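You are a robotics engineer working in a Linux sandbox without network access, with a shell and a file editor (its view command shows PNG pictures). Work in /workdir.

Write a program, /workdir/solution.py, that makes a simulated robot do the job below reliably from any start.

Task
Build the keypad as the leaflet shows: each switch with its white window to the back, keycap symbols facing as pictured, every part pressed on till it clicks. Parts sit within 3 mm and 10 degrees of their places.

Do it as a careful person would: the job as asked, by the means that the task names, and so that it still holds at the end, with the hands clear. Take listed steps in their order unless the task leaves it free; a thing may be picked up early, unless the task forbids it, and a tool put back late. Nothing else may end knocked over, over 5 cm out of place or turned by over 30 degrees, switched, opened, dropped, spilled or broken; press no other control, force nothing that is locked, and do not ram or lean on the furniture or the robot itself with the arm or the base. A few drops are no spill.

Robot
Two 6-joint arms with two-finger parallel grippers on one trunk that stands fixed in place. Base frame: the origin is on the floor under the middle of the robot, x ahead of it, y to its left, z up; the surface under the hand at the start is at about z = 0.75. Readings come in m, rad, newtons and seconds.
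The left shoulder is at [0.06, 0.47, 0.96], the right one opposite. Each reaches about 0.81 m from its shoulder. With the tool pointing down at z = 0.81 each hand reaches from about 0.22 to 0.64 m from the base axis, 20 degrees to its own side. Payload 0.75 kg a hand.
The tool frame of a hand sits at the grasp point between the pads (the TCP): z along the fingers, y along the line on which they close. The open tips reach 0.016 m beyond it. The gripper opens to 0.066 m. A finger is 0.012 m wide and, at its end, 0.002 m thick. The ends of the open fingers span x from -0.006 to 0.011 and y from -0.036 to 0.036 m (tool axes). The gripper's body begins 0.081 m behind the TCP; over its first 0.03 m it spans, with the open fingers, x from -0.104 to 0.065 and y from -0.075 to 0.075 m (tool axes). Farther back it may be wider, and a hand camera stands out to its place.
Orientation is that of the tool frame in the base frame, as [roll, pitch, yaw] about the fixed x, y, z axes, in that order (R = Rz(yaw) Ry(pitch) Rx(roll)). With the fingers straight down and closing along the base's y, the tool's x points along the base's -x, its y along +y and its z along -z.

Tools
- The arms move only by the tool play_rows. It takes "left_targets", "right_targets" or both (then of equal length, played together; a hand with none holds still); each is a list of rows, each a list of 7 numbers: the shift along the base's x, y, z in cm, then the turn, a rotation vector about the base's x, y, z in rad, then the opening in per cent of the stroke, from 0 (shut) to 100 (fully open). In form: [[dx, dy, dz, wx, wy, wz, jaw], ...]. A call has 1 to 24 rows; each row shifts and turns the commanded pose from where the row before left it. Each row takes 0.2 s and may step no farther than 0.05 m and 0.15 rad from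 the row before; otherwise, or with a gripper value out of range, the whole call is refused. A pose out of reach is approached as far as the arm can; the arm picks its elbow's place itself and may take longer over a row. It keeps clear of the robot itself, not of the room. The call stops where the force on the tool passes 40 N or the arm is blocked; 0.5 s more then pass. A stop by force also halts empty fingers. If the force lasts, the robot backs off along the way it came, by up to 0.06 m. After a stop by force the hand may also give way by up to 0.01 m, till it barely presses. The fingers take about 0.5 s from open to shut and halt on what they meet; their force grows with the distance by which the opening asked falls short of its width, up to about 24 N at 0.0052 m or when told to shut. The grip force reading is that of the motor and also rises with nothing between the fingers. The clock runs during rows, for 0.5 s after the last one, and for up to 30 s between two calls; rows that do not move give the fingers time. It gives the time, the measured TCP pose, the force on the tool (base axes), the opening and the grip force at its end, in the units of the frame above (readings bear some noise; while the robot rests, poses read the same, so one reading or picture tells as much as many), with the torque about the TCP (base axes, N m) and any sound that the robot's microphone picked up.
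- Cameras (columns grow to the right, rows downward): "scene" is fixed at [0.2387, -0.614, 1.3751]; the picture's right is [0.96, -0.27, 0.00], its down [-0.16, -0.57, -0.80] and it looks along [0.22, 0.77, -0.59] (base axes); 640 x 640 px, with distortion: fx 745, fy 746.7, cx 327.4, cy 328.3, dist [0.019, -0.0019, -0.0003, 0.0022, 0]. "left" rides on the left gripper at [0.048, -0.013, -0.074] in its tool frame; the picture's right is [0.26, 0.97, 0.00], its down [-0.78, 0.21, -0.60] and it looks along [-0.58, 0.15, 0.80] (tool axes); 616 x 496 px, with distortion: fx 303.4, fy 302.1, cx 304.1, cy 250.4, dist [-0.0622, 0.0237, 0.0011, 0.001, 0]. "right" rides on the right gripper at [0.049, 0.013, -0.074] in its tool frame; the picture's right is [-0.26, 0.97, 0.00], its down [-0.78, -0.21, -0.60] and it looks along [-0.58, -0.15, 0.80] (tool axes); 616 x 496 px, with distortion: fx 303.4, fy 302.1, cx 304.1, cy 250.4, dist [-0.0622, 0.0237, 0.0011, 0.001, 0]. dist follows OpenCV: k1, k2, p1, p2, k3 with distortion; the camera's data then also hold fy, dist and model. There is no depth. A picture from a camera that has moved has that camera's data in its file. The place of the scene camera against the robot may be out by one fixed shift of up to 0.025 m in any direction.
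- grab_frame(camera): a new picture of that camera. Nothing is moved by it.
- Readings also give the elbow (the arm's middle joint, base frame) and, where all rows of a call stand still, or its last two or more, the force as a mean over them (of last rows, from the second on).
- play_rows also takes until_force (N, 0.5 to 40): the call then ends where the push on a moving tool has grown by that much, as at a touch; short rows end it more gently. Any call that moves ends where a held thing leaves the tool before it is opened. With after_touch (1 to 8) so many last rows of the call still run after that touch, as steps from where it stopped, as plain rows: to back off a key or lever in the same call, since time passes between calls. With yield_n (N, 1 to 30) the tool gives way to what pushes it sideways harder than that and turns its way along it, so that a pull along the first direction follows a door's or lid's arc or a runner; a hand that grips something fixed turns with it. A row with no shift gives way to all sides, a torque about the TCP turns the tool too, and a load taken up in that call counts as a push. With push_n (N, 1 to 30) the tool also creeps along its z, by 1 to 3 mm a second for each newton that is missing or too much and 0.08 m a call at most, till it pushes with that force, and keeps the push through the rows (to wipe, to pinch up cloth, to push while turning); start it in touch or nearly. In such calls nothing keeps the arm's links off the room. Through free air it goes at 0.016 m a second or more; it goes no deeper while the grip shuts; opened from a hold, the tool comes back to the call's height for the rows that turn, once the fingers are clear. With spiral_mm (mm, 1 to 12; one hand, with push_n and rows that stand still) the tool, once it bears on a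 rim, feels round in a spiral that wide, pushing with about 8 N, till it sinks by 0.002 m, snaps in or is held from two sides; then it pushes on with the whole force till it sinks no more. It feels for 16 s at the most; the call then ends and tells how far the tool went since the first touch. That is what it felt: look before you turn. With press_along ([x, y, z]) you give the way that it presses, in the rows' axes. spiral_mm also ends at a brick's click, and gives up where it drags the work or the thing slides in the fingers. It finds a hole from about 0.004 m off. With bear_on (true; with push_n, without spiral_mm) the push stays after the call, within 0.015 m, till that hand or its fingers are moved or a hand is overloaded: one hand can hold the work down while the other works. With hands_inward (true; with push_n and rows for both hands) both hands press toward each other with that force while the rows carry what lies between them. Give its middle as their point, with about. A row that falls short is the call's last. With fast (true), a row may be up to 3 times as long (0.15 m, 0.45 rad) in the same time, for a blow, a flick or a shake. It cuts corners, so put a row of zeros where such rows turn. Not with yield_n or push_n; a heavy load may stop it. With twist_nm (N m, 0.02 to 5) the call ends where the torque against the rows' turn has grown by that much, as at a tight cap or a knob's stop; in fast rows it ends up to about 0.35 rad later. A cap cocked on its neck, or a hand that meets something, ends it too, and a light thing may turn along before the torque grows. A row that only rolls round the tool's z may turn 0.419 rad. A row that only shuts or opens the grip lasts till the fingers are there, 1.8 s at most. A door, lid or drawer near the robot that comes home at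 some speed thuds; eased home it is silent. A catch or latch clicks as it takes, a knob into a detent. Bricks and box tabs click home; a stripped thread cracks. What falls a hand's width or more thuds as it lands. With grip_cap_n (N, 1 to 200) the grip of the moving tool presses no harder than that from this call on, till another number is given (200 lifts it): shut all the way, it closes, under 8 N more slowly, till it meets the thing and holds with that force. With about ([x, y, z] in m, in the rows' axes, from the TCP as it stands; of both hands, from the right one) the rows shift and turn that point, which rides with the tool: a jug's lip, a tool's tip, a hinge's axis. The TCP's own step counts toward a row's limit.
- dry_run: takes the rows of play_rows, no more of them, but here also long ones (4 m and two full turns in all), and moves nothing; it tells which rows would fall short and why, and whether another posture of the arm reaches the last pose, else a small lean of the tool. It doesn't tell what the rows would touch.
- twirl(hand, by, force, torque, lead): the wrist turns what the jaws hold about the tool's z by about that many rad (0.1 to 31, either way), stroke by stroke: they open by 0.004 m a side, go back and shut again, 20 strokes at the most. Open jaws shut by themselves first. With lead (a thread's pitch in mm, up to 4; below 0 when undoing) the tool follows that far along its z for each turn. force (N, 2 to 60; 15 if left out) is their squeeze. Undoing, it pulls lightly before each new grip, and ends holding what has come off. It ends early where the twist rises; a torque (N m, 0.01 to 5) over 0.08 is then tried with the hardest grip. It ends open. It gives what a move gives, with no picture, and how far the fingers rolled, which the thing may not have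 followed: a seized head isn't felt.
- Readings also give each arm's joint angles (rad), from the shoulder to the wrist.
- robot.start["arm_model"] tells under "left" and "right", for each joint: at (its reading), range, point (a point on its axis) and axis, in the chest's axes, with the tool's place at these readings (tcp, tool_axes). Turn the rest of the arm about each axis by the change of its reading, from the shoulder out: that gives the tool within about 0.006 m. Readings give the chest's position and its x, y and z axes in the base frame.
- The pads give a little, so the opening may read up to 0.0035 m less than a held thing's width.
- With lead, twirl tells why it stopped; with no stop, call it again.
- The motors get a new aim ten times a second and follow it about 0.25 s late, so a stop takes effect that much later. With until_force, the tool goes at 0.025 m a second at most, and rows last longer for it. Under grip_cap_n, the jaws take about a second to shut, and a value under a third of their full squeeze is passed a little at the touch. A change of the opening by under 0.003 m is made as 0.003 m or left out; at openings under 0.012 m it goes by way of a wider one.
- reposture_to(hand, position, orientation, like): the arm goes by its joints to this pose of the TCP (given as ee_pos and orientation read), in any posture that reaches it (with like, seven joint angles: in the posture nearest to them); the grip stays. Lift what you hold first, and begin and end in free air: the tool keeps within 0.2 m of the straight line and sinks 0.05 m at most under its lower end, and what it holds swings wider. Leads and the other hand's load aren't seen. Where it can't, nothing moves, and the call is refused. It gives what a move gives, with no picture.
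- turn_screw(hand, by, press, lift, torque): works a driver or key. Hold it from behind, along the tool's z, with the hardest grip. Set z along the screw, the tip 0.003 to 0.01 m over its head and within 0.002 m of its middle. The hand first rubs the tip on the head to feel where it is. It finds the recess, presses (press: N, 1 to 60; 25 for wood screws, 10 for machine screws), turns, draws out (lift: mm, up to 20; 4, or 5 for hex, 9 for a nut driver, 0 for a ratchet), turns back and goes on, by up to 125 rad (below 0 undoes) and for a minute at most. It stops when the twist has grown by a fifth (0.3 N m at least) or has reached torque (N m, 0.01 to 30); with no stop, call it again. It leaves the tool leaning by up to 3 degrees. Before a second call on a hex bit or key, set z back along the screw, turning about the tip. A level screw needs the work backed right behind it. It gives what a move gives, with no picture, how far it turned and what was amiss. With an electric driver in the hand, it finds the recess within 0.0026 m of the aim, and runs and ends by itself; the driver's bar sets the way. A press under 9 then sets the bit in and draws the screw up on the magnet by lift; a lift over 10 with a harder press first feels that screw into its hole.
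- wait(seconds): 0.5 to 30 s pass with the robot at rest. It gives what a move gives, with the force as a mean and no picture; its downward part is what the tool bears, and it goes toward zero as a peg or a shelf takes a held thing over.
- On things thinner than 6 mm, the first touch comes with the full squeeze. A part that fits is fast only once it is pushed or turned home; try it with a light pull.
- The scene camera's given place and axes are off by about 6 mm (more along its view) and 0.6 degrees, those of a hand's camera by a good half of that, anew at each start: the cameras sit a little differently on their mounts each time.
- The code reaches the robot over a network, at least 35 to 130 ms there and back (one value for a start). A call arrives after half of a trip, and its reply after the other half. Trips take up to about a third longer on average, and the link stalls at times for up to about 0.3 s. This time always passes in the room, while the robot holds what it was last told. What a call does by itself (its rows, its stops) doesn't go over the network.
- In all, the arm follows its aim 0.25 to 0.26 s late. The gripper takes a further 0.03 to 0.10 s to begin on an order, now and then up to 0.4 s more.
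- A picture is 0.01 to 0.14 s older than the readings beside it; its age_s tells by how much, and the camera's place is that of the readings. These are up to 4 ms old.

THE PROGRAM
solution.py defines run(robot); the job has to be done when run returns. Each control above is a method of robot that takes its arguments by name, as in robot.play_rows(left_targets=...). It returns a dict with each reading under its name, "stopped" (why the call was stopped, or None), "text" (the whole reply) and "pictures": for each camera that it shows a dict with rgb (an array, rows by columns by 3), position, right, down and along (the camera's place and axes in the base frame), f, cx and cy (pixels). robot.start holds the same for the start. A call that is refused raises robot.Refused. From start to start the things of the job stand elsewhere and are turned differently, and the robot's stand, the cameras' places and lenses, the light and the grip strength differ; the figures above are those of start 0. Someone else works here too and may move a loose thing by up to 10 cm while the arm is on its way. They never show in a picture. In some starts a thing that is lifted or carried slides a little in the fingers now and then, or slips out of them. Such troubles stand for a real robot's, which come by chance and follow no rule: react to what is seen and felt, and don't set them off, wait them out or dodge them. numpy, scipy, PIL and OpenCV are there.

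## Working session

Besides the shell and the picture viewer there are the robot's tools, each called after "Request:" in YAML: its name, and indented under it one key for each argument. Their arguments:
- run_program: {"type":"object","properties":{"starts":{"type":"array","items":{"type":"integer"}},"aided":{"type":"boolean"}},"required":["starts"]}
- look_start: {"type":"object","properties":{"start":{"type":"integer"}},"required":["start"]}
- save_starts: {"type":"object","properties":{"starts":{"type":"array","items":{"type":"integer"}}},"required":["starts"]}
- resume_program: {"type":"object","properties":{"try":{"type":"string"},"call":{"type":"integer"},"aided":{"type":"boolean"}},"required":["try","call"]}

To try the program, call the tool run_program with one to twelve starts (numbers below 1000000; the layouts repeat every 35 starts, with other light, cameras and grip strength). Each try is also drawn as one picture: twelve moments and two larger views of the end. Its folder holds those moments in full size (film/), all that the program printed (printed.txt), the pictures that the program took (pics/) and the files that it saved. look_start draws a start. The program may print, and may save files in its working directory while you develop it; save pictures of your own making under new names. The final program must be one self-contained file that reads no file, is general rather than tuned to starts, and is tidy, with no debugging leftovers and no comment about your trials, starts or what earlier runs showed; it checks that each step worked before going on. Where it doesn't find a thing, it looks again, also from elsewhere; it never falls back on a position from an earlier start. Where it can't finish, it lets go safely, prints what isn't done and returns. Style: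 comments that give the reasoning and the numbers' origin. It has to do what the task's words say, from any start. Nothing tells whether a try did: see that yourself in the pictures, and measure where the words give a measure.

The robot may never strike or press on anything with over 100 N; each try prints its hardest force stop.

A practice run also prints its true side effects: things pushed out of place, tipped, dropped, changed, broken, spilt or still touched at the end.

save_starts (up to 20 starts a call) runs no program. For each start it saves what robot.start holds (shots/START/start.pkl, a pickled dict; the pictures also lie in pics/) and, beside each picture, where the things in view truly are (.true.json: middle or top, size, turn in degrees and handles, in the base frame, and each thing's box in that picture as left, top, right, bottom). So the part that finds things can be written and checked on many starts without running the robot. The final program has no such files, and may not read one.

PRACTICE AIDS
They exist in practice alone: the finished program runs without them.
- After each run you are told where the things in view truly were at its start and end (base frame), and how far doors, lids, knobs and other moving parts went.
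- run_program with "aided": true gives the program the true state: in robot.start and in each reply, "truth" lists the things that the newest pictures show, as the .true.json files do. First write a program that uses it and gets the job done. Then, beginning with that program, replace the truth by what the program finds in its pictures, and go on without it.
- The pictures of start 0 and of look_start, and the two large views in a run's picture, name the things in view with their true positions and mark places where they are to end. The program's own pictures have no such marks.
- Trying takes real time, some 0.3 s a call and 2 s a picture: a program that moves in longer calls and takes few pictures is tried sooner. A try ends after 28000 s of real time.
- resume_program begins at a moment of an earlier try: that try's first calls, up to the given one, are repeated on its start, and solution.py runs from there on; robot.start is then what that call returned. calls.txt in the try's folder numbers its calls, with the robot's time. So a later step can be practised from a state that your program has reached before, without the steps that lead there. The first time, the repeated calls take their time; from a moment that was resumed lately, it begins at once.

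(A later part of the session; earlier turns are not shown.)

```bash
cd /workdir && ls -la . src dev && wc -l src/*.py dev/*.py && cat src/a_geometry.py src/b_arm.py
```

```text
.:
total 36
drwxr-xr-x  8 agent agent 4096 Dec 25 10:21 .
drwxr-xr-x 22 root  root  4096 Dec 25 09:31 ..
drwxr-xr-x  3 agent agent 4096 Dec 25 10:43 dev
drwxr-xr-x  2 agent agent 4096 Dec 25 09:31 pics
drwxr-xr-x 36 agent agent 4096 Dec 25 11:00 runs
drwxr-xr-x 37 agent agent 4096 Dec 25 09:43 shots
-rw-r--r--  1 agent agent 1395 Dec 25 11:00 solution.py
drwxr-xr-x  3 agent agent 4096 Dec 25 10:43 src
drwxr-xr-x  3 agent agent 4096 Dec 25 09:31 start0

dev:
total 80
drwxr-xr-x 3 agent agent 4096 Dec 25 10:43 .
drwxr-xr-x 8 agent agent 4096 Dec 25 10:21 ..
drwxr-xr-x 2 agent agent 4096 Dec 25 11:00 __pycache__
-rw-r--r-- 1 agent agent 1693 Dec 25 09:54 an1.py
-rw-r--r-- 1 agent agent  576 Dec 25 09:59 an2.py
-rw-r--r-- 1 agent agent  524 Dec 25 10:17 an3.py
-rw-r--r-- 1 agent agent 1423 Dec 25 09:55 arm0.py
-rw-r--r-- 1 agent agent 1496 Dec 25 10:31 bundle.py
-rw-r--r-- 1 agent agent  581 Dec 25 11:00 cam0.py
-rw-r--r-- 1 agent agent 1287 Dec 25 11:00 data.py
-rw-r--r-- 1 agent agent 1292 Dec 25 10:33 findcase0.py
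-rw-r--r-- 1 agent agent 1506 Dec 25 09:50 kin.py
-rw-r--r-- 1 agent agent  786 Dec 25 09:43 lay.py
-rw-r--r-- 1 agent agent 6278 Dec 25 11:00 mech.py
-rw-r--r-- 1 agent agent 4614 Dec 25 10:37 models.py
-rw-r--r-- 1 agent agent  519 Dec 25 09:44 mont.py
-rw-r--r-- 1 agent agent  932 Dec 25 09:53 plot.py
-rw-r--r-- 1 agent agent  662 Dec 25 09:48 tile.py

src:
total 60
drwxr-xr-x 3 agent agent  4096 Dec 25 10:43 .
drwxr-xr-x 8 agent agent  4096 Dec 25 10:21 ..
drwxr-xr-x 2 agent agent  4096 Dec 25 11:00 __pycache__
-rw-r--r-- 1 agent agent  2112 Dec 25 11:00 a_geometry.py
-rw-r--r-- 1 agent agent  7084 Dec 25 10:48 b_arm.py
-rw-r--r-- 1 agent agent  4878 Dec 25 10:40 c_shapes.py
-rw-r--r-- 1 agent agent 11139 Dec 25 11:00 d_vision.py
-rw-r--r-- 1 agent agent  2699 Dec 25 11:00 e_hand.py
-rw-r--r-- 1 agent agent  5867 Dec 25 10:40 f_parts.py
-rw-r--r-- 1 agent agent  3104 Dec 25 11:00 g_robot.py
   90 src/a_geometry.py
  153 src/b_arm.py
  119 src/c_shapes.py
  226 src/d_vision.py
   54 src/e_hand.py
  119 src/f_parts.py
   75 src/g_robot.py
   32 dev/an1.py
   13 dev/an2.py
   11 dev/an3.py
   31 dev/arm0.py
   25 dev/bundle.py
    9 dev/cam0.py
   23 dev/data.py
   25 dev/findcase0.py
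   34 dev/kin.py
   16 dev/lay.py
   88 dev/mech.py
   78 dev/models.py
   12 dev/mont.py
   15 dev/plot.py
   12 dev/tile.py
 1260 total
import copy
import itertools

import cv2
import numpy as np
from scipy.spatial.transform import Rotation

MM = 0.001
DEG = np.pi / 180
TABLE = 0.75
UP = np.array([0.0, 0.0, 1.0])


# ---------------------------------------------------------------- geometry

def rot(vector):
    return cv2.Rodrigues(np.asarray(vector, float))[0]


def rot_x(angle):
    return rot([angle, 0, 0])


def rot_y(angle):
    return rot([0, angle, 0])


def rot_z(angle):
    return rot([0, 0, angle])


def rotvec(matrix):
    return Rotation.from_matrix(matrix).as_rotvec()


def norm(vector):
    return float(np.linalg.norm(vector))


def wrap(angle):
    return (angle + np.pi) % (2 * np.pi) - np.pi


def swing(a, b):
    """The shortest turn, as a rotation vector, from unit vector a to b."""
    axis = np.cross(a, b)
    return axis * np.arctan2(norm(axis), a @ b) / max(norm(axis), 1e-12)


class Pose:
    """A rigid frame; a @ b chains frames, a(points) carries points."""

    def __init__(self, p=(0, 0, 0), R=np.eye(3)):
        self.p = np.array(p, float)
        self.R = np.array(R, float)

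    def __matmul__(self, other):
        return Pose(self(other.p), self.R @ other.R)

    def __call__(self, points):
        return np.asarray(points) @ self.R.T + self.p

    def inv(self):
        return Pose(-self.R.T @ self.p, self.R.T)

    def moved(self, shift, turn=(0, 0, 0)):
        """Shifted, and turned about its own origin, in the parent's axes."""
        return Pose(self.p + shift, rot(turn) @ self.R)

    def minus(self, other):
        """The shift and turn for which other.moved() gives this frame."""
        return np.r_[self.p - other.p, rotvec(self.R @ other.R.T)]

    @property
    def yaw(self):
        return np.arctan2(self.R[1, 0] - self.R[0, 1], self.R[0, 0] + self.R[1, 1])

    @property
    def tilt(self):
        return np.arccos(np.clip(self.R[2, 2], -1, 1))


DOWN = np.diag([-1.0, 1.0, -1.0])


def pointing(yaw, lean=0.0, roll=0.0):
    """Tool axes with the camera looking toward yaw and the fingers leant that way."""
    return rot_z(yaw) @ rot_y(-lean) @ rot_x(roll) @ DOWN


from a_geometry import *  #DEV
# -------------------------------------------------------------------- arms

# Link lengths, from robot.start["arm_model"] turned back to zero readings.
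UPPER_ARM = np.array([0.05955, 0.0, 0.3])
FOREARM = 0.3
WRIST_TO_TCP = 0.1998
STROKE = 0.066
# A joint rests short of its aim by its sag, and by a band of friction on the
# side it came from (rad, measured with slow sweeps of each joint).
SAG = np.array([0, -20, -8, 0, 2, 0]) * 1e-3
BAND = np.array([4.5, 13.5, 6, 1.5, 2, 3]) * 1e-3
# Stiffness of shoulder and elbow (N m/rad): motor torque against aim error.
SHOULDER_STIFFNESS, ELBOW_STIFFNESS = 140.0, 370.0


class Blocked(Exception):
    """A move cannot be made, or met something on its way."""


class Arm:
    """One arm, steered joint by joint so that sag and friction can be allowed for."""

    def __init__(self, robot, side):
        self.robot, self.side = robot, side
        self.sign = 1 if side == "left" else -1
        self.shoulder = np.array([0.06, 0.47 * self.sign, 0.96])
        self.jaw = 100.0
        self.sounds = []
        self.take(robot.start)
        self.aim = self.q + SAG

    def forward(self, q):
        upper = rot_z(-self.sign * q[0]) @ rot_y(q[1])
        fore = upper @ rot_y(q[2])
        R = fore @ rot_z(-self.sign * q[3]) @ rot_y(q[4]) @ rot_z(-self.sign * q[5])
        return Pose(self.shoulder + upper @ UPPER_ARM + fore[:, 2] * FOREARM
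                    + R[:, 2] * WRIST_TO_TCP, R)

    def joints(self, pose):
        """Elbow-up solution; a pose out of reach gives a straight arm."""
        wrist = pose.p - WRIST_TO_TCP * pose.R[:, 2] - self.shoulder
        heading = np.arctan2(wrist[1], wrist[0])
        upper, crank = norm(UPPER_ARM), np.arctan2(UPPER_ARM[0], UPPER_ARM[2])
        bend = np.arccos(np.clip((wrist @ wrist - upper ** 2 - FOREARM ** 2)
                                 / (2 * upper * FOREARM), -1, 1))
        rise = (np.arctan2(norm(wrist[:2]), wrist[2])
                - np.arctan2(FOREARM * np.sin(bend), upper + FOREARM * np.cos(bend)))
        M = (rot_z(heading) @ rot_y(rise + bend)).T @ pose.R
        return np.array([-self.sign * heading, rise - crank, bend + crank,
                         -self.sign * np.arctan2(M[1, 2], M[0, 2]),
                         np.arccos(np.clip(M[2, 2], -1, 1)),
                         -self.sign * np.arctan2(M[2, 1], -M[2, 0])])

    @staticmethod
    def slack(q):
        """How far (rad) the posture is from a straight elbow or wrist, or a joint's end."""
        return min(q[2] - 0.38, 2.6 - q[2], q[4] - 0.2, 2.15 - q[4], 3.0 - abs(q[5]),
                   1.9 - abs(q[3]), 1.2 - q[1], 2.0 - abs(q[0]))

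    def take(self, reply):
        turn = Rotation.from_euler("xyz", reply[self.side + "_orientation"])
        self.read = Pose(reply[self.side + "_ee_pos"], turn.as_matrix())
        self.q = self.joints(self.read)
        self.width = reply[self.side + "_grip_width"]
        self.force = np.array(reply[self.side + "_force"])
        self.reply = reply

    def play(self, aims, jaws=None, **how):
        """Send joint aims, one a row; longer steps are split to fit the row limits."""
        rows, last = [], self.forward(self.aim)
        for i, aim in enumerate(aims):
            pose = self.forward(aim)
            step = pose.minus(last)
            count = int(max(norm(step[:3]) / 0.048, norm(step[3:]) / 0.148)) + 1
            self.jaw = self.jaw if jaws is None else jaws[i]
            row = np.r_[step[:3] * 100 / count, step[3:] / count, self.jaw]
            rows += [row.tolist()] * count
            last = pose
        self.aim = np.array(aims[-1])
        for first in range(0, len(rows), 24):
            reply = self.robot.play_rows(**{self.side + "_targets": rows[first:first + 24]}, **how)
            self.take(reply)
            if hasattr(self, "trace"): self.trace(rows, reply)  #DEV
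            self.sounds += [line for line in reply["text"].splitlines() if "click" in line]
            if reply["stopped"]:
                self.aim = self.q + SAG
                raise Blocked(reply["stopped"])

    def route(self, start, goal, stride):
        """Postures from start to goal: an arc about the shoulder, with the wrist
        rolled the way round that keeps it inside its range."""
        def coordinates(q):
            pose = self.forward(q)
            arm = pose.p - self.shoulder
            lean = swing(-UP, pose.R[:, 2])
            yaw = Pose(R=rot(-lean) @ pose.R @ DOWN).yaw
            near = self.sign * (q[5] + q[3] * np.cos(q[4]) - q[0])
            return np.r_[np.arctan2(arm[1], arm[0]), norm(arm[:2]), arm[2], lean,
                         near + wrap(yaw - near)]

        a, b = coordinates(start), coordinates(goal)
        length = norm([(b[0] - a[0]) * max(a[1], b[1]), b[1] - a[1], b[2] - a[2]])
        count = int(max(length / stride, norm(b[3:] - a[3:]) / 0.135)) + 1
        path = []
        for t in np.arange(1, count + 1) / count:
            c = a + t * (b - a)
            place = self.shoulder + [c[1] * np.cos(c[0]), c[1] * np.sin(c[0]), c[2]]
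            path.append(self.joints(Pose(place, rot(c[3:6]) @ rot_z(c[6]) @ DOWN)))
        return path

    def move(self, *poses, stride=0.03, jaw=None, free=True, **how):
        """Go through poses as the motors read them. A free move also corrects the
        aim by what was missed; one that may end in contact must not."""
        aims, here = [], self.q
        for pose in poses:
            goal = self.joints(pose)
            if self.slack(goal) < -0.06:
                raise Blocked("out of reach")
            path = self.route(here, goal, stride)
            for i, q in enumerate(path):
                ahead = q - (path[i - 3] if i >= 3 else here)
                aims.append(q + SAG + BAND * np.clip(ahead / 0.002, -1, 1))
            here = goal
        if jaw is not None:
            self.jaw = min(100.0, 100 * jaw / STROKE)
        self.play(aims, **how)
        if free:
            # Aims scatter by about 2.5 mrad, so half of a small miss is chance.
            miss = self.q - here
            self.aim += miss - np.clip(miss / 2, -0.0025, 0.0025)

    def settle(self, pose, within=0.7 * MM, tries=4):
        """Repeat short moves till the fingertips are read near their place."""
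        for _ in range(tries):
            miss = pose.minus(self.read)
            if norm(miss[:2]) < within and abs(miss[2]) < 2 * within and norm(miss[3:]) < 0.02:
                break
            self.move(pose, stride=0.006)

    def grip(self, opening):
        self.jaw = min(100.0, 100 * opening / STROKE)
        self.play([self.aim] * 2)

    def load(self, newtons):
        """The change of aim that presses straight down; shifting the aim down
        instead would tip the stiff wrist and drag the work sideways."""
        arm = norm((self.read.p - self.shoulder)[:2])
        elbow = (rot_y(self.q[1]) @ UPPER_ARM)[0]
        return newtons * np.array([0, arm / SHOULDER_STIFFNESS,
                                   (arm - elbow) / ELBOW_STIFFNESS, 0, 0, 0])
```

```bash
cd /workdir && cat src/c_shapes.py src/d_vision.py
```

```text
from a_geometry import *  #DEV
# ------------------------------------------------------------------ shapes

# What a surface looks like.
NOTHING, BODY, WHITE, DARK, METAL, MIRROR, TINTED, VAGUE = range(8)
# How far the edges of each can be trusted.
TRUST = np.array([1, 1, 1, 1, 1, 0.3, 0.3, 0])


def ring(width, depth, z, radius=0.0, x=0.0, y=0.0, steps=2):
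    """Corners, anticlockwise, of a level rectangle with rounded corners (mm)."""
    corners = []
    for k, (sx, sy) in enumerate([(1, 1), (-1, 1), (-1, -1), (1, -1)]):
        for a in (k + np.linspace(0, 1, steps + 1 if radius else 1)) * np.pi / 2:
            corners.append([x + sx * (width / 2 - radius) + radius * np.cos(a),
                            y + sy * (depth / 2 - radius) + radius * np.sin(a), z])
    return np.array(corners)


def disc(diameter, z, x=0.0, y=0.0, sides=20):
    a = np.arange(sides) * 2 * np.pi / sides
    return np.c_[x + diameter / 2 * np.cos(a), y + diameter / 2 * np.sin(a), np.full(sides, z)]


class Shape:
    """Convex blocks stacked along z, with flat marks on them. Faces that share a
    label form one smooth surface and show no edge between them."""

    def __init__(self):
        self.points = np.zeros((0, 3))
        self.faces, self.labels, self.spans = [], [], []
        self.normals, self.anchors = np.zeros((0, 3)), np.zeros((0, 3))
        self.looks = [NOTHING]

    def label(self, look):
        self.looks.append(look)
        return len(self.looks) - 1

    def face(self, corners, label, span):
        corners = np.asarray(corners) * MM
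        normal = np.cross(corners, np.roll(corners, -1, 0)).sum(0)
        self.faces.append(len(self.points) + np.arange(len(corners)))
        self.points = np.vstack([self.points, corners])
        self.normals = np.vstack([self.normals, normal / norm(normal)])
        self.anchors = np.vstack([self.anchors, corners[0]])
        self.labels.append(label)
        self.spans.append(span)

    def block(self, low, high, look, top=None, plain=False):
        span = (low[0][2] * MM, high[0][2] * MM)
        side = self.label(look)
        for i in range(len(low)):
            self.face([low[i - 1], low[i], high[i], high[i - 1]], side, span)
        self.face(low[::-1], side if plain else self.label(look), span)
        self.face(high, side if plain else self.label(look if top is None else top), span)
        return self

    def mark(self, corners, look):
        """A mark on the block added last."""
        self.face(corners, self.label(look), self.spans[-1])
        return self

    def facing(self, eye):
        """The faces seen from eye (own axes), farthest block first."""
        spans = np.array(self.spans)
        gap = np.maximum(spans[:, 0] - eye[2], eye[2] - spans[:, 1])
        front = np.einsum("ij,ij->i", self.normals, eye - self.anchors) > 0
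        return [i for i in np.argsort(-gap, kind="stable") if front[i]]


# Sizes (mm) were fitted to close pictures, scaled by the usual key pitch of 19.05.
# The case's origin is the middle of its top, with x toward the shaft and y to the
# back; a part's origin is its middle.
CASE_HEIGHT = 22 * MM
KEY_X = (-38.05, -19.0, 0.05)
SHAFT_X = 36.0


def case_shape():
    edge = ring(120, 54, -1, 6, steps=4)
    shape = Shape().block(ring(120, 54, -22, 6, steps=4), edge, MIRROR, plain=True)
    shape.block(edge, ring(118, 52, 0, 5, steps=4), METAL)
    for x in KEY_X:
        shape.mark(ring(14.7, 14.7, 0, x=x), DARK)
    shape.block(disc(12.5, 0, SHAFT_X, sides=6), disc(12.5, 1, SHAFT_X, sides=6), MIRROR)
    return shape.block(disc(6, 1, SHAFT_X, sides=12), disc(6, 13, SHAFT_X, sides=12), MIRROR)


def switch_shape():
    def stem(z):
        arm = np.array([[2, -0.6, z], [2, 0.6, z], [0.6, 0.6, z]])
        return np.vstack([arm @ rot_z(k * np.pi / 2).T for k in range(4)])

    shape = Shape().block(disc(4, -9, sides=8), disc(4, -5.6, sides=8), DARK, plain=True)
    shape.block(ring(13.5, 13.5, -5.6), ring(13.7, 13.7, -0.8), DARK, plain=True)
    shape.block(ring(15.6, 15.6, -0.8), ring(15.6, 15.6, 0), BODY)
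    shape.block(ring(13.8, 13.8, 0, 0.6, steps=1), ring(13.35, 13.35, 5.3, 0.6, steps=1), BODY)
    shape.mark(ring(7.95, 3.25, 5.3, y=4.75), WHITE)
    return shape.block(stem(5.3), stem(9), TINTED)


def cap_shape(marks, look):
    shoulder = ring(14.9, 14.9, 3.9, 0.9)
    shape = Shape().block(ring(18, 18, -4.6, 1), shoulder, BODY)
    shape.mark(ring(4.6, 4.6, -4.6)[::-1], DARK)
    shape.block(shoulder, ring(14.4, 14.4, 4.6, 0.9), BODY, plain=True)
    for corners in marks:
        shape.mark(corners, look)
    return shape


def arrow(tip, base, half):
    corners = [(tip, 0, 4.6), (base, half, 4.6), (base, -half, 4.6)]
    return corners if tip > base else corners[::-1]


def knob_shape():
    shape = Shape().block(disc(21.7, -7.3, sides=24), disc(21.4, 7.3, sides=24), DARK)
    return shape
from c_shapes import *  #DEV
# ---------------------------------------------------------------- pictures

HIDDEN = 255


class View:
    """One picture, with the camera's lens and its place."""

    def __init__(self, picture):
        self.rgb = picture["rgb"]
        self.image = cv2.GaussianBlur(self.rgb.astype(np.float32), (0, 0), 0.6)
        self.size = np.array(self.rgb.shape[1::-1])
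        self.focal = np.array([picture["f"], picture["fy"]])
        self.centre = np.array([picture["cx"], picture["cy"]])
        self.dist = np.array(picture["dist"], float)
        axes = np.array([picture["right"], picture["down"], picture["along"]]).T
        self.pose = Pose(picture["position"], Rotation.from_matrix(axes).as_matrix())
        self.covers = []

    def project(self, points):
        local = (np.asarray(points) - self.pose.p) @ self.pose.R
        x, y = np.moveaxis(local[..., :2] / np.maximum(local[..., 2:], 1e-3), -1, 0)
        k1, k2, p1, p2 = self.dist[:4]
        # The lens formula holds only within the picture, where r2 stays under 2.5.
        r2 = np.minimum(x * x + y * y, 2.5)
        gain = 1 + r2 * (k1 + k2 * r2) + 2 * np.clip(p1 * y + p2 * x, -0.02, 0.02)
        return np.stack([x * gain + p2 * r2, y * gain + p1 * r2], -1) * self.focal + self.centre

    def rays(self, pixels):
        flat = ((np.asarray(pixels, float) - self.centre) / self.focal).reshape(-1, 1, 2)
        flat = cv2.undistortPoints(flat, np.eye(3), self.dist)[:, 0]
        rays = np.c_[flat, np.ones(len(flat))] @ self.pose.R.T
        return rays / np.linalg.norm(rays, axis=1, keepdims=True)

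    def on_level(self, pixel, z):
        ray = self.rays(pixel)[0]
        return self.pose.p + ray * (z - self.pose.p[2]) / min(ray[2], -0.05)

    def sample(self, pixels):
        pixels = pixels.astype(np.float32)
        return cv2.remap(self.image, pixels[..., 0], pixels[..., 1], cv2.INTER_CUBIC,
                         borderMode=cv2.BORDER_REPLICATE)

    def inside(self, pixels, margin=3):
        return np.all((pixels >= margin) & (pixels < self.size - margin), -1)


def paint(canvas, corners, value):
    cv2.fillPoly(canvas, [np.round(np.clip(corners, -2e4, 2e4) * 16).astype(np.int32)],
                 value, shift=4)


def draw(view, items, origin, size, zoom=1):
    """Surface labels of items, a list of (shape, pose), in a window of the view;
    also their looks, and the faces drawn as (item, face, label)."""
    canvas = np.zeros((size[1] * zoom, size[0] * zoom), np.uint8)
    looks, drawn = [NOTHING], []
    for n, (shape, pose) in enumerate(items):
        corners = (view.project(pose(shape.points)) - origin + 0.5) * zoom - 0.5
        for i in shape.facing(pose.inv()(view.pose.p)):
            label = shape.labels[i] + len(looks) - 1
            paint(canvas, corners[shape.faces[i]], label)
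            drawn.append((n, i, label))
        looks += shape.looks[1:]
    return canvas, np.array(looks), drawn


def window(view, items, margin):
    pixels = view.project(np.vstack([pose(shape.points) for shape, pose in items]))
    low = np.clip(pixels.min(0) - margin, 0, view.size - 2).astype(int)
    high = np.clip(pixels.max(0) + margin, low + 2, view.size).astype(int)
    return low, high - low


class Outline:
    """Points along the edges of items that the view should show, every 2 pixels."""

    def __init__(self, view, items, covers):
        origin, size = window(view, items, 6)
        zoom = 3 if size.max() < 200 else 2
        canvas, looks, drawn = draw(view, items, origin, size, zoom)
        for cover in covers:
            corners = (cover - origin + 0.5) * zoom - 0.5
            paint(canvas, corners, HIDDEN)
            cv2.polylines(canvas, [corners.astype(np.int32)], True, HIDDEN, 3 * zoom)
        first = np.cumsum([0] + [len(shape.points) for shape, _ in items])
        corners = np.vstack([pose(shape.points) for shape, pose in items])
        faces = [items[n][0].faces[i] + first[n] for n, i, _ in drawn]
        a, b = np.concatenate(faces), np.concatenate([np.roll(f, -1) for f in faces])
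        label = np.repeat([d[2] for d in drawn], [len(f) for f in faces])
        pixels = view.project(corners)
        count = np.clip(np.linalg.norm(pixels[a] - pixels[b], axis=1) / 2, 1, 200).astype(int)
        edge = np.repeat(np.arange(len(a)), count)
        share = (np.arange(len(edge)) - (np.cumsum(count) - count)[edge] + 0.5) / count[edge]
        along = (corners[b] - corners[a])[edge]
        points = corners[a][edge] + share[:, None] * along
        at = view.project(points)
        step = view.project(points + 0.01 * along) - at
        normals = step[:, ::-1] * [-1, 1] / np.maximum(np.hypot(*step.T), 1e-9)[:, None]

        def labels(offset):
            spot = ((at + offset * normals - origin + 0.5) * zoom).astype(int)
            spot = np.clip(spot, 0, size * zoom - 1)
            return canvas[spot[:, 1], spot[:, 0]]

        inner, outer = labels(-0.8), labels(0.8)
        keep = view.inside(at) & (inner == label[edge]) & (outer < inner)
        keep[keep] = TRUST[looks[inner[keep]]] * TRUST[looks[outer[keep]]] > 0
        self.points, self.normals, self.edge = points[keep], normals[keep], edge[keep]
        self.inner, self.outer = looks[inner[keep]], looks[outer[keep]]
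        self.ends = (a[edge][keep], b[edge][keep], share[keep])  #DEV


def edge_offsets(view, pixels, normals, edge, reach):
    """How far along its normal the likeliest edge lies from each pixel, and a
    weight from 0 to 1 for how clear that edge is."""
    steps = np.arange(-np.ceil(2 * reach) - 1.5, np.ceil(2 * reach) + 2, 0.5)
    profile = view.sample(pixels[:, None] + steps[None, :, None] * normals[:, None])
    slope = profile[:, 2:] - profile[:, :-2]
    # Grain averages out along an edge.
    total, count = slope.copy(), np.ones(len(edge))
    for k in (1, 2):
        same = edge[k:] == edge[:-k]
        total[k:] += slope[:-k] * same[:, None, None]
        total[:-k] += slope[k:] * same[:, None, None]
        count[k:] += same
        count[:-k] += same
    strength = np.linalg.norm(total, axis=2) / count[:, None]
    left, mid, right = strength[:, :-2], strength[:, 1:-1], strength[:, 2:]
    offset = steps[2:-2] + 0.25 * (left - right) / np.minimum(left - 2 * mid + right, -1e-6)
    floor = 1.5 + 3.0 / np.sqrt(count)
    clear = mid ** 2 / (mid ** 2 + floor[:, None] ** 2 * 2)
    merit = ((mid >= left) & (mid > right)) * clear * mid ** 0.5 \
        * np.exp(-0.5 * (steps[2:-2] / reach) ** 2)
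    rows, best = np.arange(len(edge)), merit.argmax(1)
    found = merit[rows, best] > 0
    return np.where(found, offset[rows, best], 0), clear[rows, best] * found


def slopes(view, points, normals, pivot):
    """Pixels moved along the normals per shift of the points and turn about pivot."""
    local = (points - view.pose.p) @ view.pose.R
    n = normals * view.focal / local[:, 2:]
    shift = np.c_[n, -(n * local[:, :2]).sum(1) / local[:, 2]] @ view.pose.R.T
    return np.c_[shift, np.cross(points - pivot, shift)]


def fit(view, parts, pose, spread, prior=None, reaches=(3, 2, 1.2, 0.8), covers=None,
        axes=np.eye(3)):
    """Move a rigid group, a list of (shape, pose in the group), onto the picture's
    edges. spread (m and rad, along and about axes) is how far it may lie from prior. Gives
    the pose and the share of its outline that was found."""
    prior = prior or pose
    both = np.kron(np.eye(2), axes)
    stiff = both / np.asarray(spread, float) ** 2 @ both.T
    score = 0.0
    for reach in reaches:
        line = Outline(view, [(shape, pose @ place) for shape, place in parts],
                       view.covers if covers is None else covers)
        if len(line.points) < 12:
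            return pose, 0.0
        own = pose.inv()(line.points)
        trust = np.minimum(TRUST[line.inner], TRUST[line.outer])
        for _ in range(2):
            pixels = view.project(pose(own))
            offset, clear = edge_offsets(view, pixels, line.normals, line.edge, reach)
            J = slopes(view, pose(own), line.normals, pose.p)
            step = np.zeros(6)
            for _ in range(4):
                miss = offset - J @ step
                # Neighbouring points err alike, so each counts as good to a pixel only.
                weight = trust * clear / (1 + (miss / (0.5 * reach)) ** 2) ** 2
                step = np.linalg.solve((J.T * weight) @ J + stiff,
                                       J.T @ (weight * offset) + stiff @ prior.minus(pose))
            pose = pose.moved(step[:3], step[3:])
        score = np.average(clear * np.exp(-0.5 * (miss / 0.6) ** 2), weights=trust)
    fit.last = (line, pixels + offset[:, None] * line.normals, weight, J, stiff)  #DEV
    return pose, float(score)


class Plan:
    """A square of a level plane as the view shows it, rows along x and columns along y."""

    def __init__(self, view, centre, half, cell):
        self.cell = cell
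        self.corner = np.asarray(centre) - [half, half, 0]
        steps = np.arange(int(2 * half / cell) + 1)
        self.points = self.place(np.stack(np.meshgrid(steps, steps, indexing="ij"), -1))
        pixels = view.project(self.points).astype(np.float32)
        free = np.ones(view.rgb.shape[:2], np.uint8)
        for cover in view.covers:
            paint(free, cover, 0)
        free = cv2.erode(free, np.ones((7, 7)), borderValue=0)
        ahead = (self.points - view.pose.p) @ view.pose.R[:, 2] > 0.02
        self.seen = ahead & (cv2.remap(free, pixels[..., 0], pixels[..., 1], cv2.INTER_NEAREST) > 0)
        blur = 0.4 * cell * view.focal[0] / norm(view.pose.p - centre)
        self.image = cv2.remap(cv2.GaussianBlur(view.image, (0, 0), blur),
                               pixels[..., 0], pixels[..., 1], cv2.INTER_LINEAR)

    def place(self, cells):
        cells = np.asarray(cells)
        return self.corner + np.concatenate([cells, 0 * cells[..., :1]], -1) * self.cell


def slide(view, parts, pose, reach):
    """The group moved across the picture, by up to reach (m), to where its outline
    meets the most contrast."""
    line = Outline(view, [(shape, pose @ place) for shape, place in parts], view.covers)
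    if len(line.points) < 12:
        return pose
    distance = norm(pose.p - view.pose.p)
    span = min(reach * view.focal[0] / distance, 45)
    steps = np.arange(-int(span / 1.5), int(span / 1.5) + 1) * 1.5
    shifts = np.array(list(itertools.product(steps, steps)))
    some = slice(0, None, 1 + len(line.points) // 150)
    pixels, normals = view.project(line.points[some]) + shifts[:, None], line.normals[some]
    a, b = (np.log(view.sample(pixels + k * normals).clip(0) + 12) for k in (1.5, -1.5))
    trust = np.minimum(TRUST[line.inner], TRUST[line.outer])[some]
    contrast = np.tanh(np.linalg.norm(a - b, axis=2) / 0.4) @ trust
    best = shifts[(contrast * (1 - 0.1 * (shifts ** 2).sum(1) / span ** 2)).argmax()]
    return Pose(view.pose.p + view.rays(view.project(pose.p) + best)[0] * distance, pose.R)


def silhouette(view, shape, pose):
    return cv2.convexHull(view.project(pose(shape.points)).astype(np.float32))[:, 0]
```

```bash
cd /workdir && cat src/e_hand.py src/f_parts.py src/g_robot.py
```

```text
from d_vision import *  #DEV
# ------------------------------------------------------- the camera's mount

# The hand's frame has the tool's axes, with its origin between the very ends of
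# the fingers. A finger is a wedge; these are its corners at the end and 31 mm
# behind it (mm from the gripping face), fitted to pictures of both hands.
FINGER_END = np.array([[5, 1.7, 0], [-5, 1.7, 0], [-5, 0, 0], [5, 0, 0]], float)
FINGER_BACK = np.array([[11.1, 15.4, -31], [-16, 15.4, -31], [-16, 3, -31], [11.1, 3, -31]])
TIPS_IN_TOOL = Pose([0.0025, 0, 0.016])


def finger_section(side, width, back):
    """The corners of the finger on that side (+1, -1), back mm behind its end."""
    corners = FINGER_END + (FINGER_BACK - FINGER_END) * back / 31 + [0, width / 2 / MM, 0]
    return (corners * [1, side, 1])[::side]


def finger_shapes(width):
    return [(Shape().block(finger_section(side, width, 31), finger_section(side, width, 0),
                           DARK, plain=True)
             .block(finger_section(side, width, 37), finger_section(side, width, 31),
                    VAGUE, plain=True), Pose()) for side in (1, -1)]


def finger_covers(view, hand, width):
    """The outlines of both fingers in the picture, run on to beyond its edge."""
    covers = []
    for side in (1, -1):
        corners = np.vstack([finger_section(side, width, back) for back in (0, 20, 40, 55)])
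        pixels = view.project(hand(corners * MM))
        lowest = pixels[pixels[:, 1].argmax()]
        pixels = np.vstack([pixels, lowest + [side * 40, 300], lowest + [side * 900, 300]])
        covers.append(cv2.convexHull(pixels.astype(np.float32))[:, 0])
    return covers


def find_fingers(view, hand, width):
    """Where the hand is against its camera, which sits up to a centimetre off on
    its mount: the shift with the most dark inside and light outside, then edges."""
    shapes = finger_shapes(width)
    line = Outline(view, [(shape, hand) for shape, _ in shapes], [])
    steps = np.arange(-13, 14) * MM
    shifts = np.array(list(itertools.product(steps, steps[4:-4], steps))) @ hand.R.T
    pixels = view.project(line.points[::3] + shifts[:, None])
    outside, inside = (np.log(view.sample(pixels + k * line.normals[::3]).mean(2).clip(0) + 10)
                       for k in (2.5, -2.5))
    contrast = np.clip(outside - inside, -0.3, 0.3).mean(1)
    fits = []
    for _ in range(5):
        best = shifts[contrast.argmax()]
        contrast[np.linalg.norm(shifts - best, axis=1) < 3.5 * MM] = -1
        fits.append(fit(view, shapes, hand.moved(best), [5 * MM] * 3 + [0.3 * DEG] * 3,
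                        hand, (3, 1.5, 1), []))
    return max(fits, key=lambda result: result[1])
from e_hand import *  #DEV
# ------------------------------------------------------------------- parts

CASE = case_shape()


class Part:
    def __init__(self, name, kind, shape, seat, hue=None, pale=None):
        self.name, self.kind, self.shape = name, kind, shape
        self.seat = Pose(np.array(seat) * MM)
        self.hue, self.pale = hue, pale
        self.half_height = shape.points[:, 2].max()


def part_list():
    """The parts in the leaflet's order, with their seats in the case's frame. hue
    (degrees) and pale (the weakest tint that is still this colour) are in the
    terms of View.tints; wood and racks have a hue of 55 and reach a tint of 0.24."""
    switch = switch_shape()
    back = cap_shape([arrow(-4.8, 0, 3.5), arrow(0.2, 4.95, 3.5)], DARK)
    play = cap_shape([arrow(4.7, -3.5, 4.7)], WHITE)
    record = cap_shape([disc(6.7, 4.6, y=1.65, sides=16), ring(8.6, 2, 4.6, y=-3.9)], WHITE)
    return [Part("blue switch", "switch", switch, (KEY_X[0], 0, 0.8), 253, 0.07),
            Part("orange switch", "switch", switch, (KEY_X[1], 0, 0.8), 50, 0.27),
            Part("purple switch", "switch", switch, (KEY_X[2], 0, 0.8), 305, 0.09),
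            Part("yellow cap", "cap", back, (KEY_X[0], 0, 11), 76, 0.22),
            Part("green cap", "cap", play, (KEY_X[1], 0, 11), 152, 0.12),
            Part("red cap", "cap", record, (KEY_X[2], 0, 11), 29, 0.22),
            Part("knob", "knob", knob_shape(), (SHAFT_X, 0, 11))]


def tints(image):
    """Hue (degrees), strength of tint and brightness of each pixel. The offsets
    calm the grain in dark places and take out the room's warm light."""
    r, g, b = np.moveaxis(np.maximum(image, 0), -1, 0)
    total = r + g + b + 24
    x, y = (r - g) / total - 0.01, (r + g - 2 * b) / total / np.sqrt(3) - 0.03
    return np.degrees(np.arctan2(y, x)), np.hypot(x, y), total / 3 - 8


def colouring(part, image):
    """0 to 1 for each pixel: how much it has the part's colour."""
    hue, tint, _ = tints(image)
    off = np.abs((hue - part.hue + 180) % 360 - 180)
    # Red, orange and yellow lie only some 23 degrees apart.
    limit = 12 if part.hue < 100 else 26
    return (np.clip(0.5 + (tint - part.pale) / 0.08, 0, 1)
            * np.clip(0.5 + (limit - off) / (0.6 * limit), 0, 1))


class Patch:
    """The pixels round a part, each with its vote for and against every look."""

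    def __init__(self, view, part, place):
        self.view, self.part = view, part
        self.scale = view.focal[0] / ((place - view.pose.p) @ view.pose.R[:, 2])
        half = int(min(19 * MM * self.scale, 120))
        self.origin = view.project(place).astype(int) - half
        self.size = np.array([2 * half + 1] * 2)
        pixels = self.origin + np.stack(np.meshgrid(*[np.arange(2 * half + 1)] * 2), -1)
        image = view.sample(pixels)
        free = view.inside(pixels, 0).astype(np.uint8)
        for cover in view.covers:
            paint(free, cover - self.origin, 0)
        _, tint, bright = tints(image)
        self.body = colouring(part, image) * free
        self.area = self.body.sum()
        lit = np.percentile(bright[self.body > 0.5], 75) if self.area > 20 and self.body.max() > .5 else 99
        self.centre = (self.body[..., None] * pixels).sum((0, 1)) / max(self.area, 1e-6)
        white = np.clip((bright / lit - 0.9) / 0.4, 0, 1) * np.clip((0.2 - tint) / 0.08, 0, 1)
        dark = np.clip((0.75 - bright / lit) / 0.3, 0, 1) * (1 - self.body)
        self.votes = np.zeros((len(TRUST),) + free.shape, np.float32)
        self.votes[BODY] = self.votes[TINTED] = (2 * self.body - 1) * free
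        self.votes[WHITE] = (white - 1 + (1 - self.body) * (0.5 + 0.5 * white)) * free
        self.votes[DARK] = (0.9 * dark - 0.4 - 0.6 * self.body) * free

    def looks(self, pose):
        labels, looks, _ = draw(self.view, [(self.part.shape, pose)], self.origin, self.size)
        return looks[labels]

    def agreement(self, looks):
        """About 1 where the drawn looks account for all of the colour seen."""
        return float(np.take_along_axis(self.votes, looks[None], 0).sum() / max(self.area, 20))

    def centred(self, R, z):
        """The part with these axes and its middle at that height, laid over the colour."""
        pose = Pose(self.view.on_level(self.centre, z), R)
        looks = self.looks(pose)
        moments = cv2.moments(((looks == BODY) | (looks == TINTED)).astype(np.uint8))
        drawn = np.array([moments["m10"], moments["m01"]]) / max(moments["m00"], 1)
        shift = np.round(self.centre - self.origin - drawn).astype(int)
        pose.p = self.view.on_level(self.view.project(pose.p) + shift, z)
        return self.agreement(np.roll(looks, shift[::-1], (0, 1))), pose


def attitudes(tilts):
    """Axes for every way a part may lie with one of these tilts, 15 to 22 degrees apart."""
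    for tilt in np.array(tilts) * DEG:
        count = max(1, int(round(16 * np.sin(tilt))))
        for way in np.arange(count) * 2 * np.pi / count:
            lean = rot(tilt * np.array([np.cos(way), np.sin(way), 0]))
            for spin in np.arange(0, 360, 15) * DEG:
                yield lean @ rot_z(spin)


def best_fit(patch, axes, heights, count, looseness):
    ranked = sorted((patch.centred(R, z) for R in axes for z in heights), key=lambda c: -c[0])
    results, tried = [], []
    for _, start in ranked:
        if len(tried) == count:
            break
        if any(norm(start.minus(other)[3:]) < 25 * DEG for other in tried):
            continue
        tried.append(start)
        pose, edges = fit(patch.view, [(patch.part.shape, Pose())], start,
                          [8 * MM] * 3 + [looseness, looseness, 20 * DEG],
                          reaches=(3, 2, 1.5, 1, 0.8))
        results.append((patch.agreement(patch.looks(pose)), edges, pose))
    return sorted(results, key=lambda r: -r[0] - r[1])
from f_parts import *  #DEV
from b_arm import *  #DEV
# ---------------------------------------------------- an arm with its camera


class Hand(Arm):
    """An arm that is told where its fingertips should truly be.

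    The hand leans up to 7 degrees from its reading. That lean stays nearly the
    same when seen from the shoulder, so it is learnt once and turned with the arm."""

    def __init__(self, robot, side):
        super().__init__(robot, side)
        self.lean, self.rise = np.zeros(3), 0.0
        self.camera_in_tool = self.read.inv() @ View(robot.start["pictures"][side]).pose
        self.camera = TIPS_IN_TOOL.inv() @ self.camera_in_tool
        self.held, self.held_at = None, None

    def heading(self, place):
        return rot_z(np.arctan2(*(place - self.shoulder)[1::-1]))

    def truly(self, read):
        return read.moved(self.rise * UP, self.heading(read.p) @ self.lean) @ TIPS_IN_TOOL

    def as_read(self, pose):
        tool = pose @ TIPS_IN_TOOL.inv()
        return tool.moved(-self.rise * UP, -self.heading(tool.p) @ self.lean)

    @property
    def pose(self):
        return self.truly(self.read)

    def room(self, pose):
        return self.slack(self.joints(self.as_read(pose)))

    def go(self, *poses, **how):
        self.move(*[self.as_read(pose) for pose in poses], **how)

    def reach(self, pose, **how):
        self.settle(self.as_read(pose), **how)

    def place_view(self, view):
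        view.hand = self.truly(view.read)
        view.pose = view.hand @ self.camera
        view.covers = finger_covers(view, view.hand, view.width)
        return view

    def look(self, frames=1):
        """A picture; the mean of several frames has less grain."""
        replies = [self.robot.grab_frame(camera=self.side) for _ in range(frames)]
        reply = replies[-1]  #DEV
        pictures = [reply["pictures"][self.side] for reply in replies]
        view = View(dict(pictures[-1], rgb=np.mean([p["rgb"] for p in pictures], 0, np.float32)))
        view.read, view.width = view.pose @ self.camera_in_tool.inv(), self.width
        view.truth = reply.get("truth")  #DEV
        view.picture = dict(pictures[-1], rgb=view.rgb.astype(np.float16))  #DEV
        return self.place_view(view)

    def find_own_fingers(self, views):
        """In the mean of pictures from several places only the fingers stay sharp."""
        blend = copy.copy(views[0])
        blend.image = np.mean([view.image for view in views], 0)
        hand, score = find_fingers(blend, blend.hand, blend.width)
        self.camera = hand.inv() @ blend.pose
        for view in views:
            self.place_view(view)
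        return score

    def level(self, view, case, share=1.0):
        """Learn the lean and height error from the case, which lies level on the table."""
        before = view.pose.inv() @ case
        self.lean = self.lean + share * self.heading(view.read.p).T @ swing(case.R[:, 2], UP)
        case = self.place_view(view).pose @ before
        self.rise += share * (TABLE + CASE_HEIGHT - case.p[2])
        return self.place_view(view).pose @ before
```

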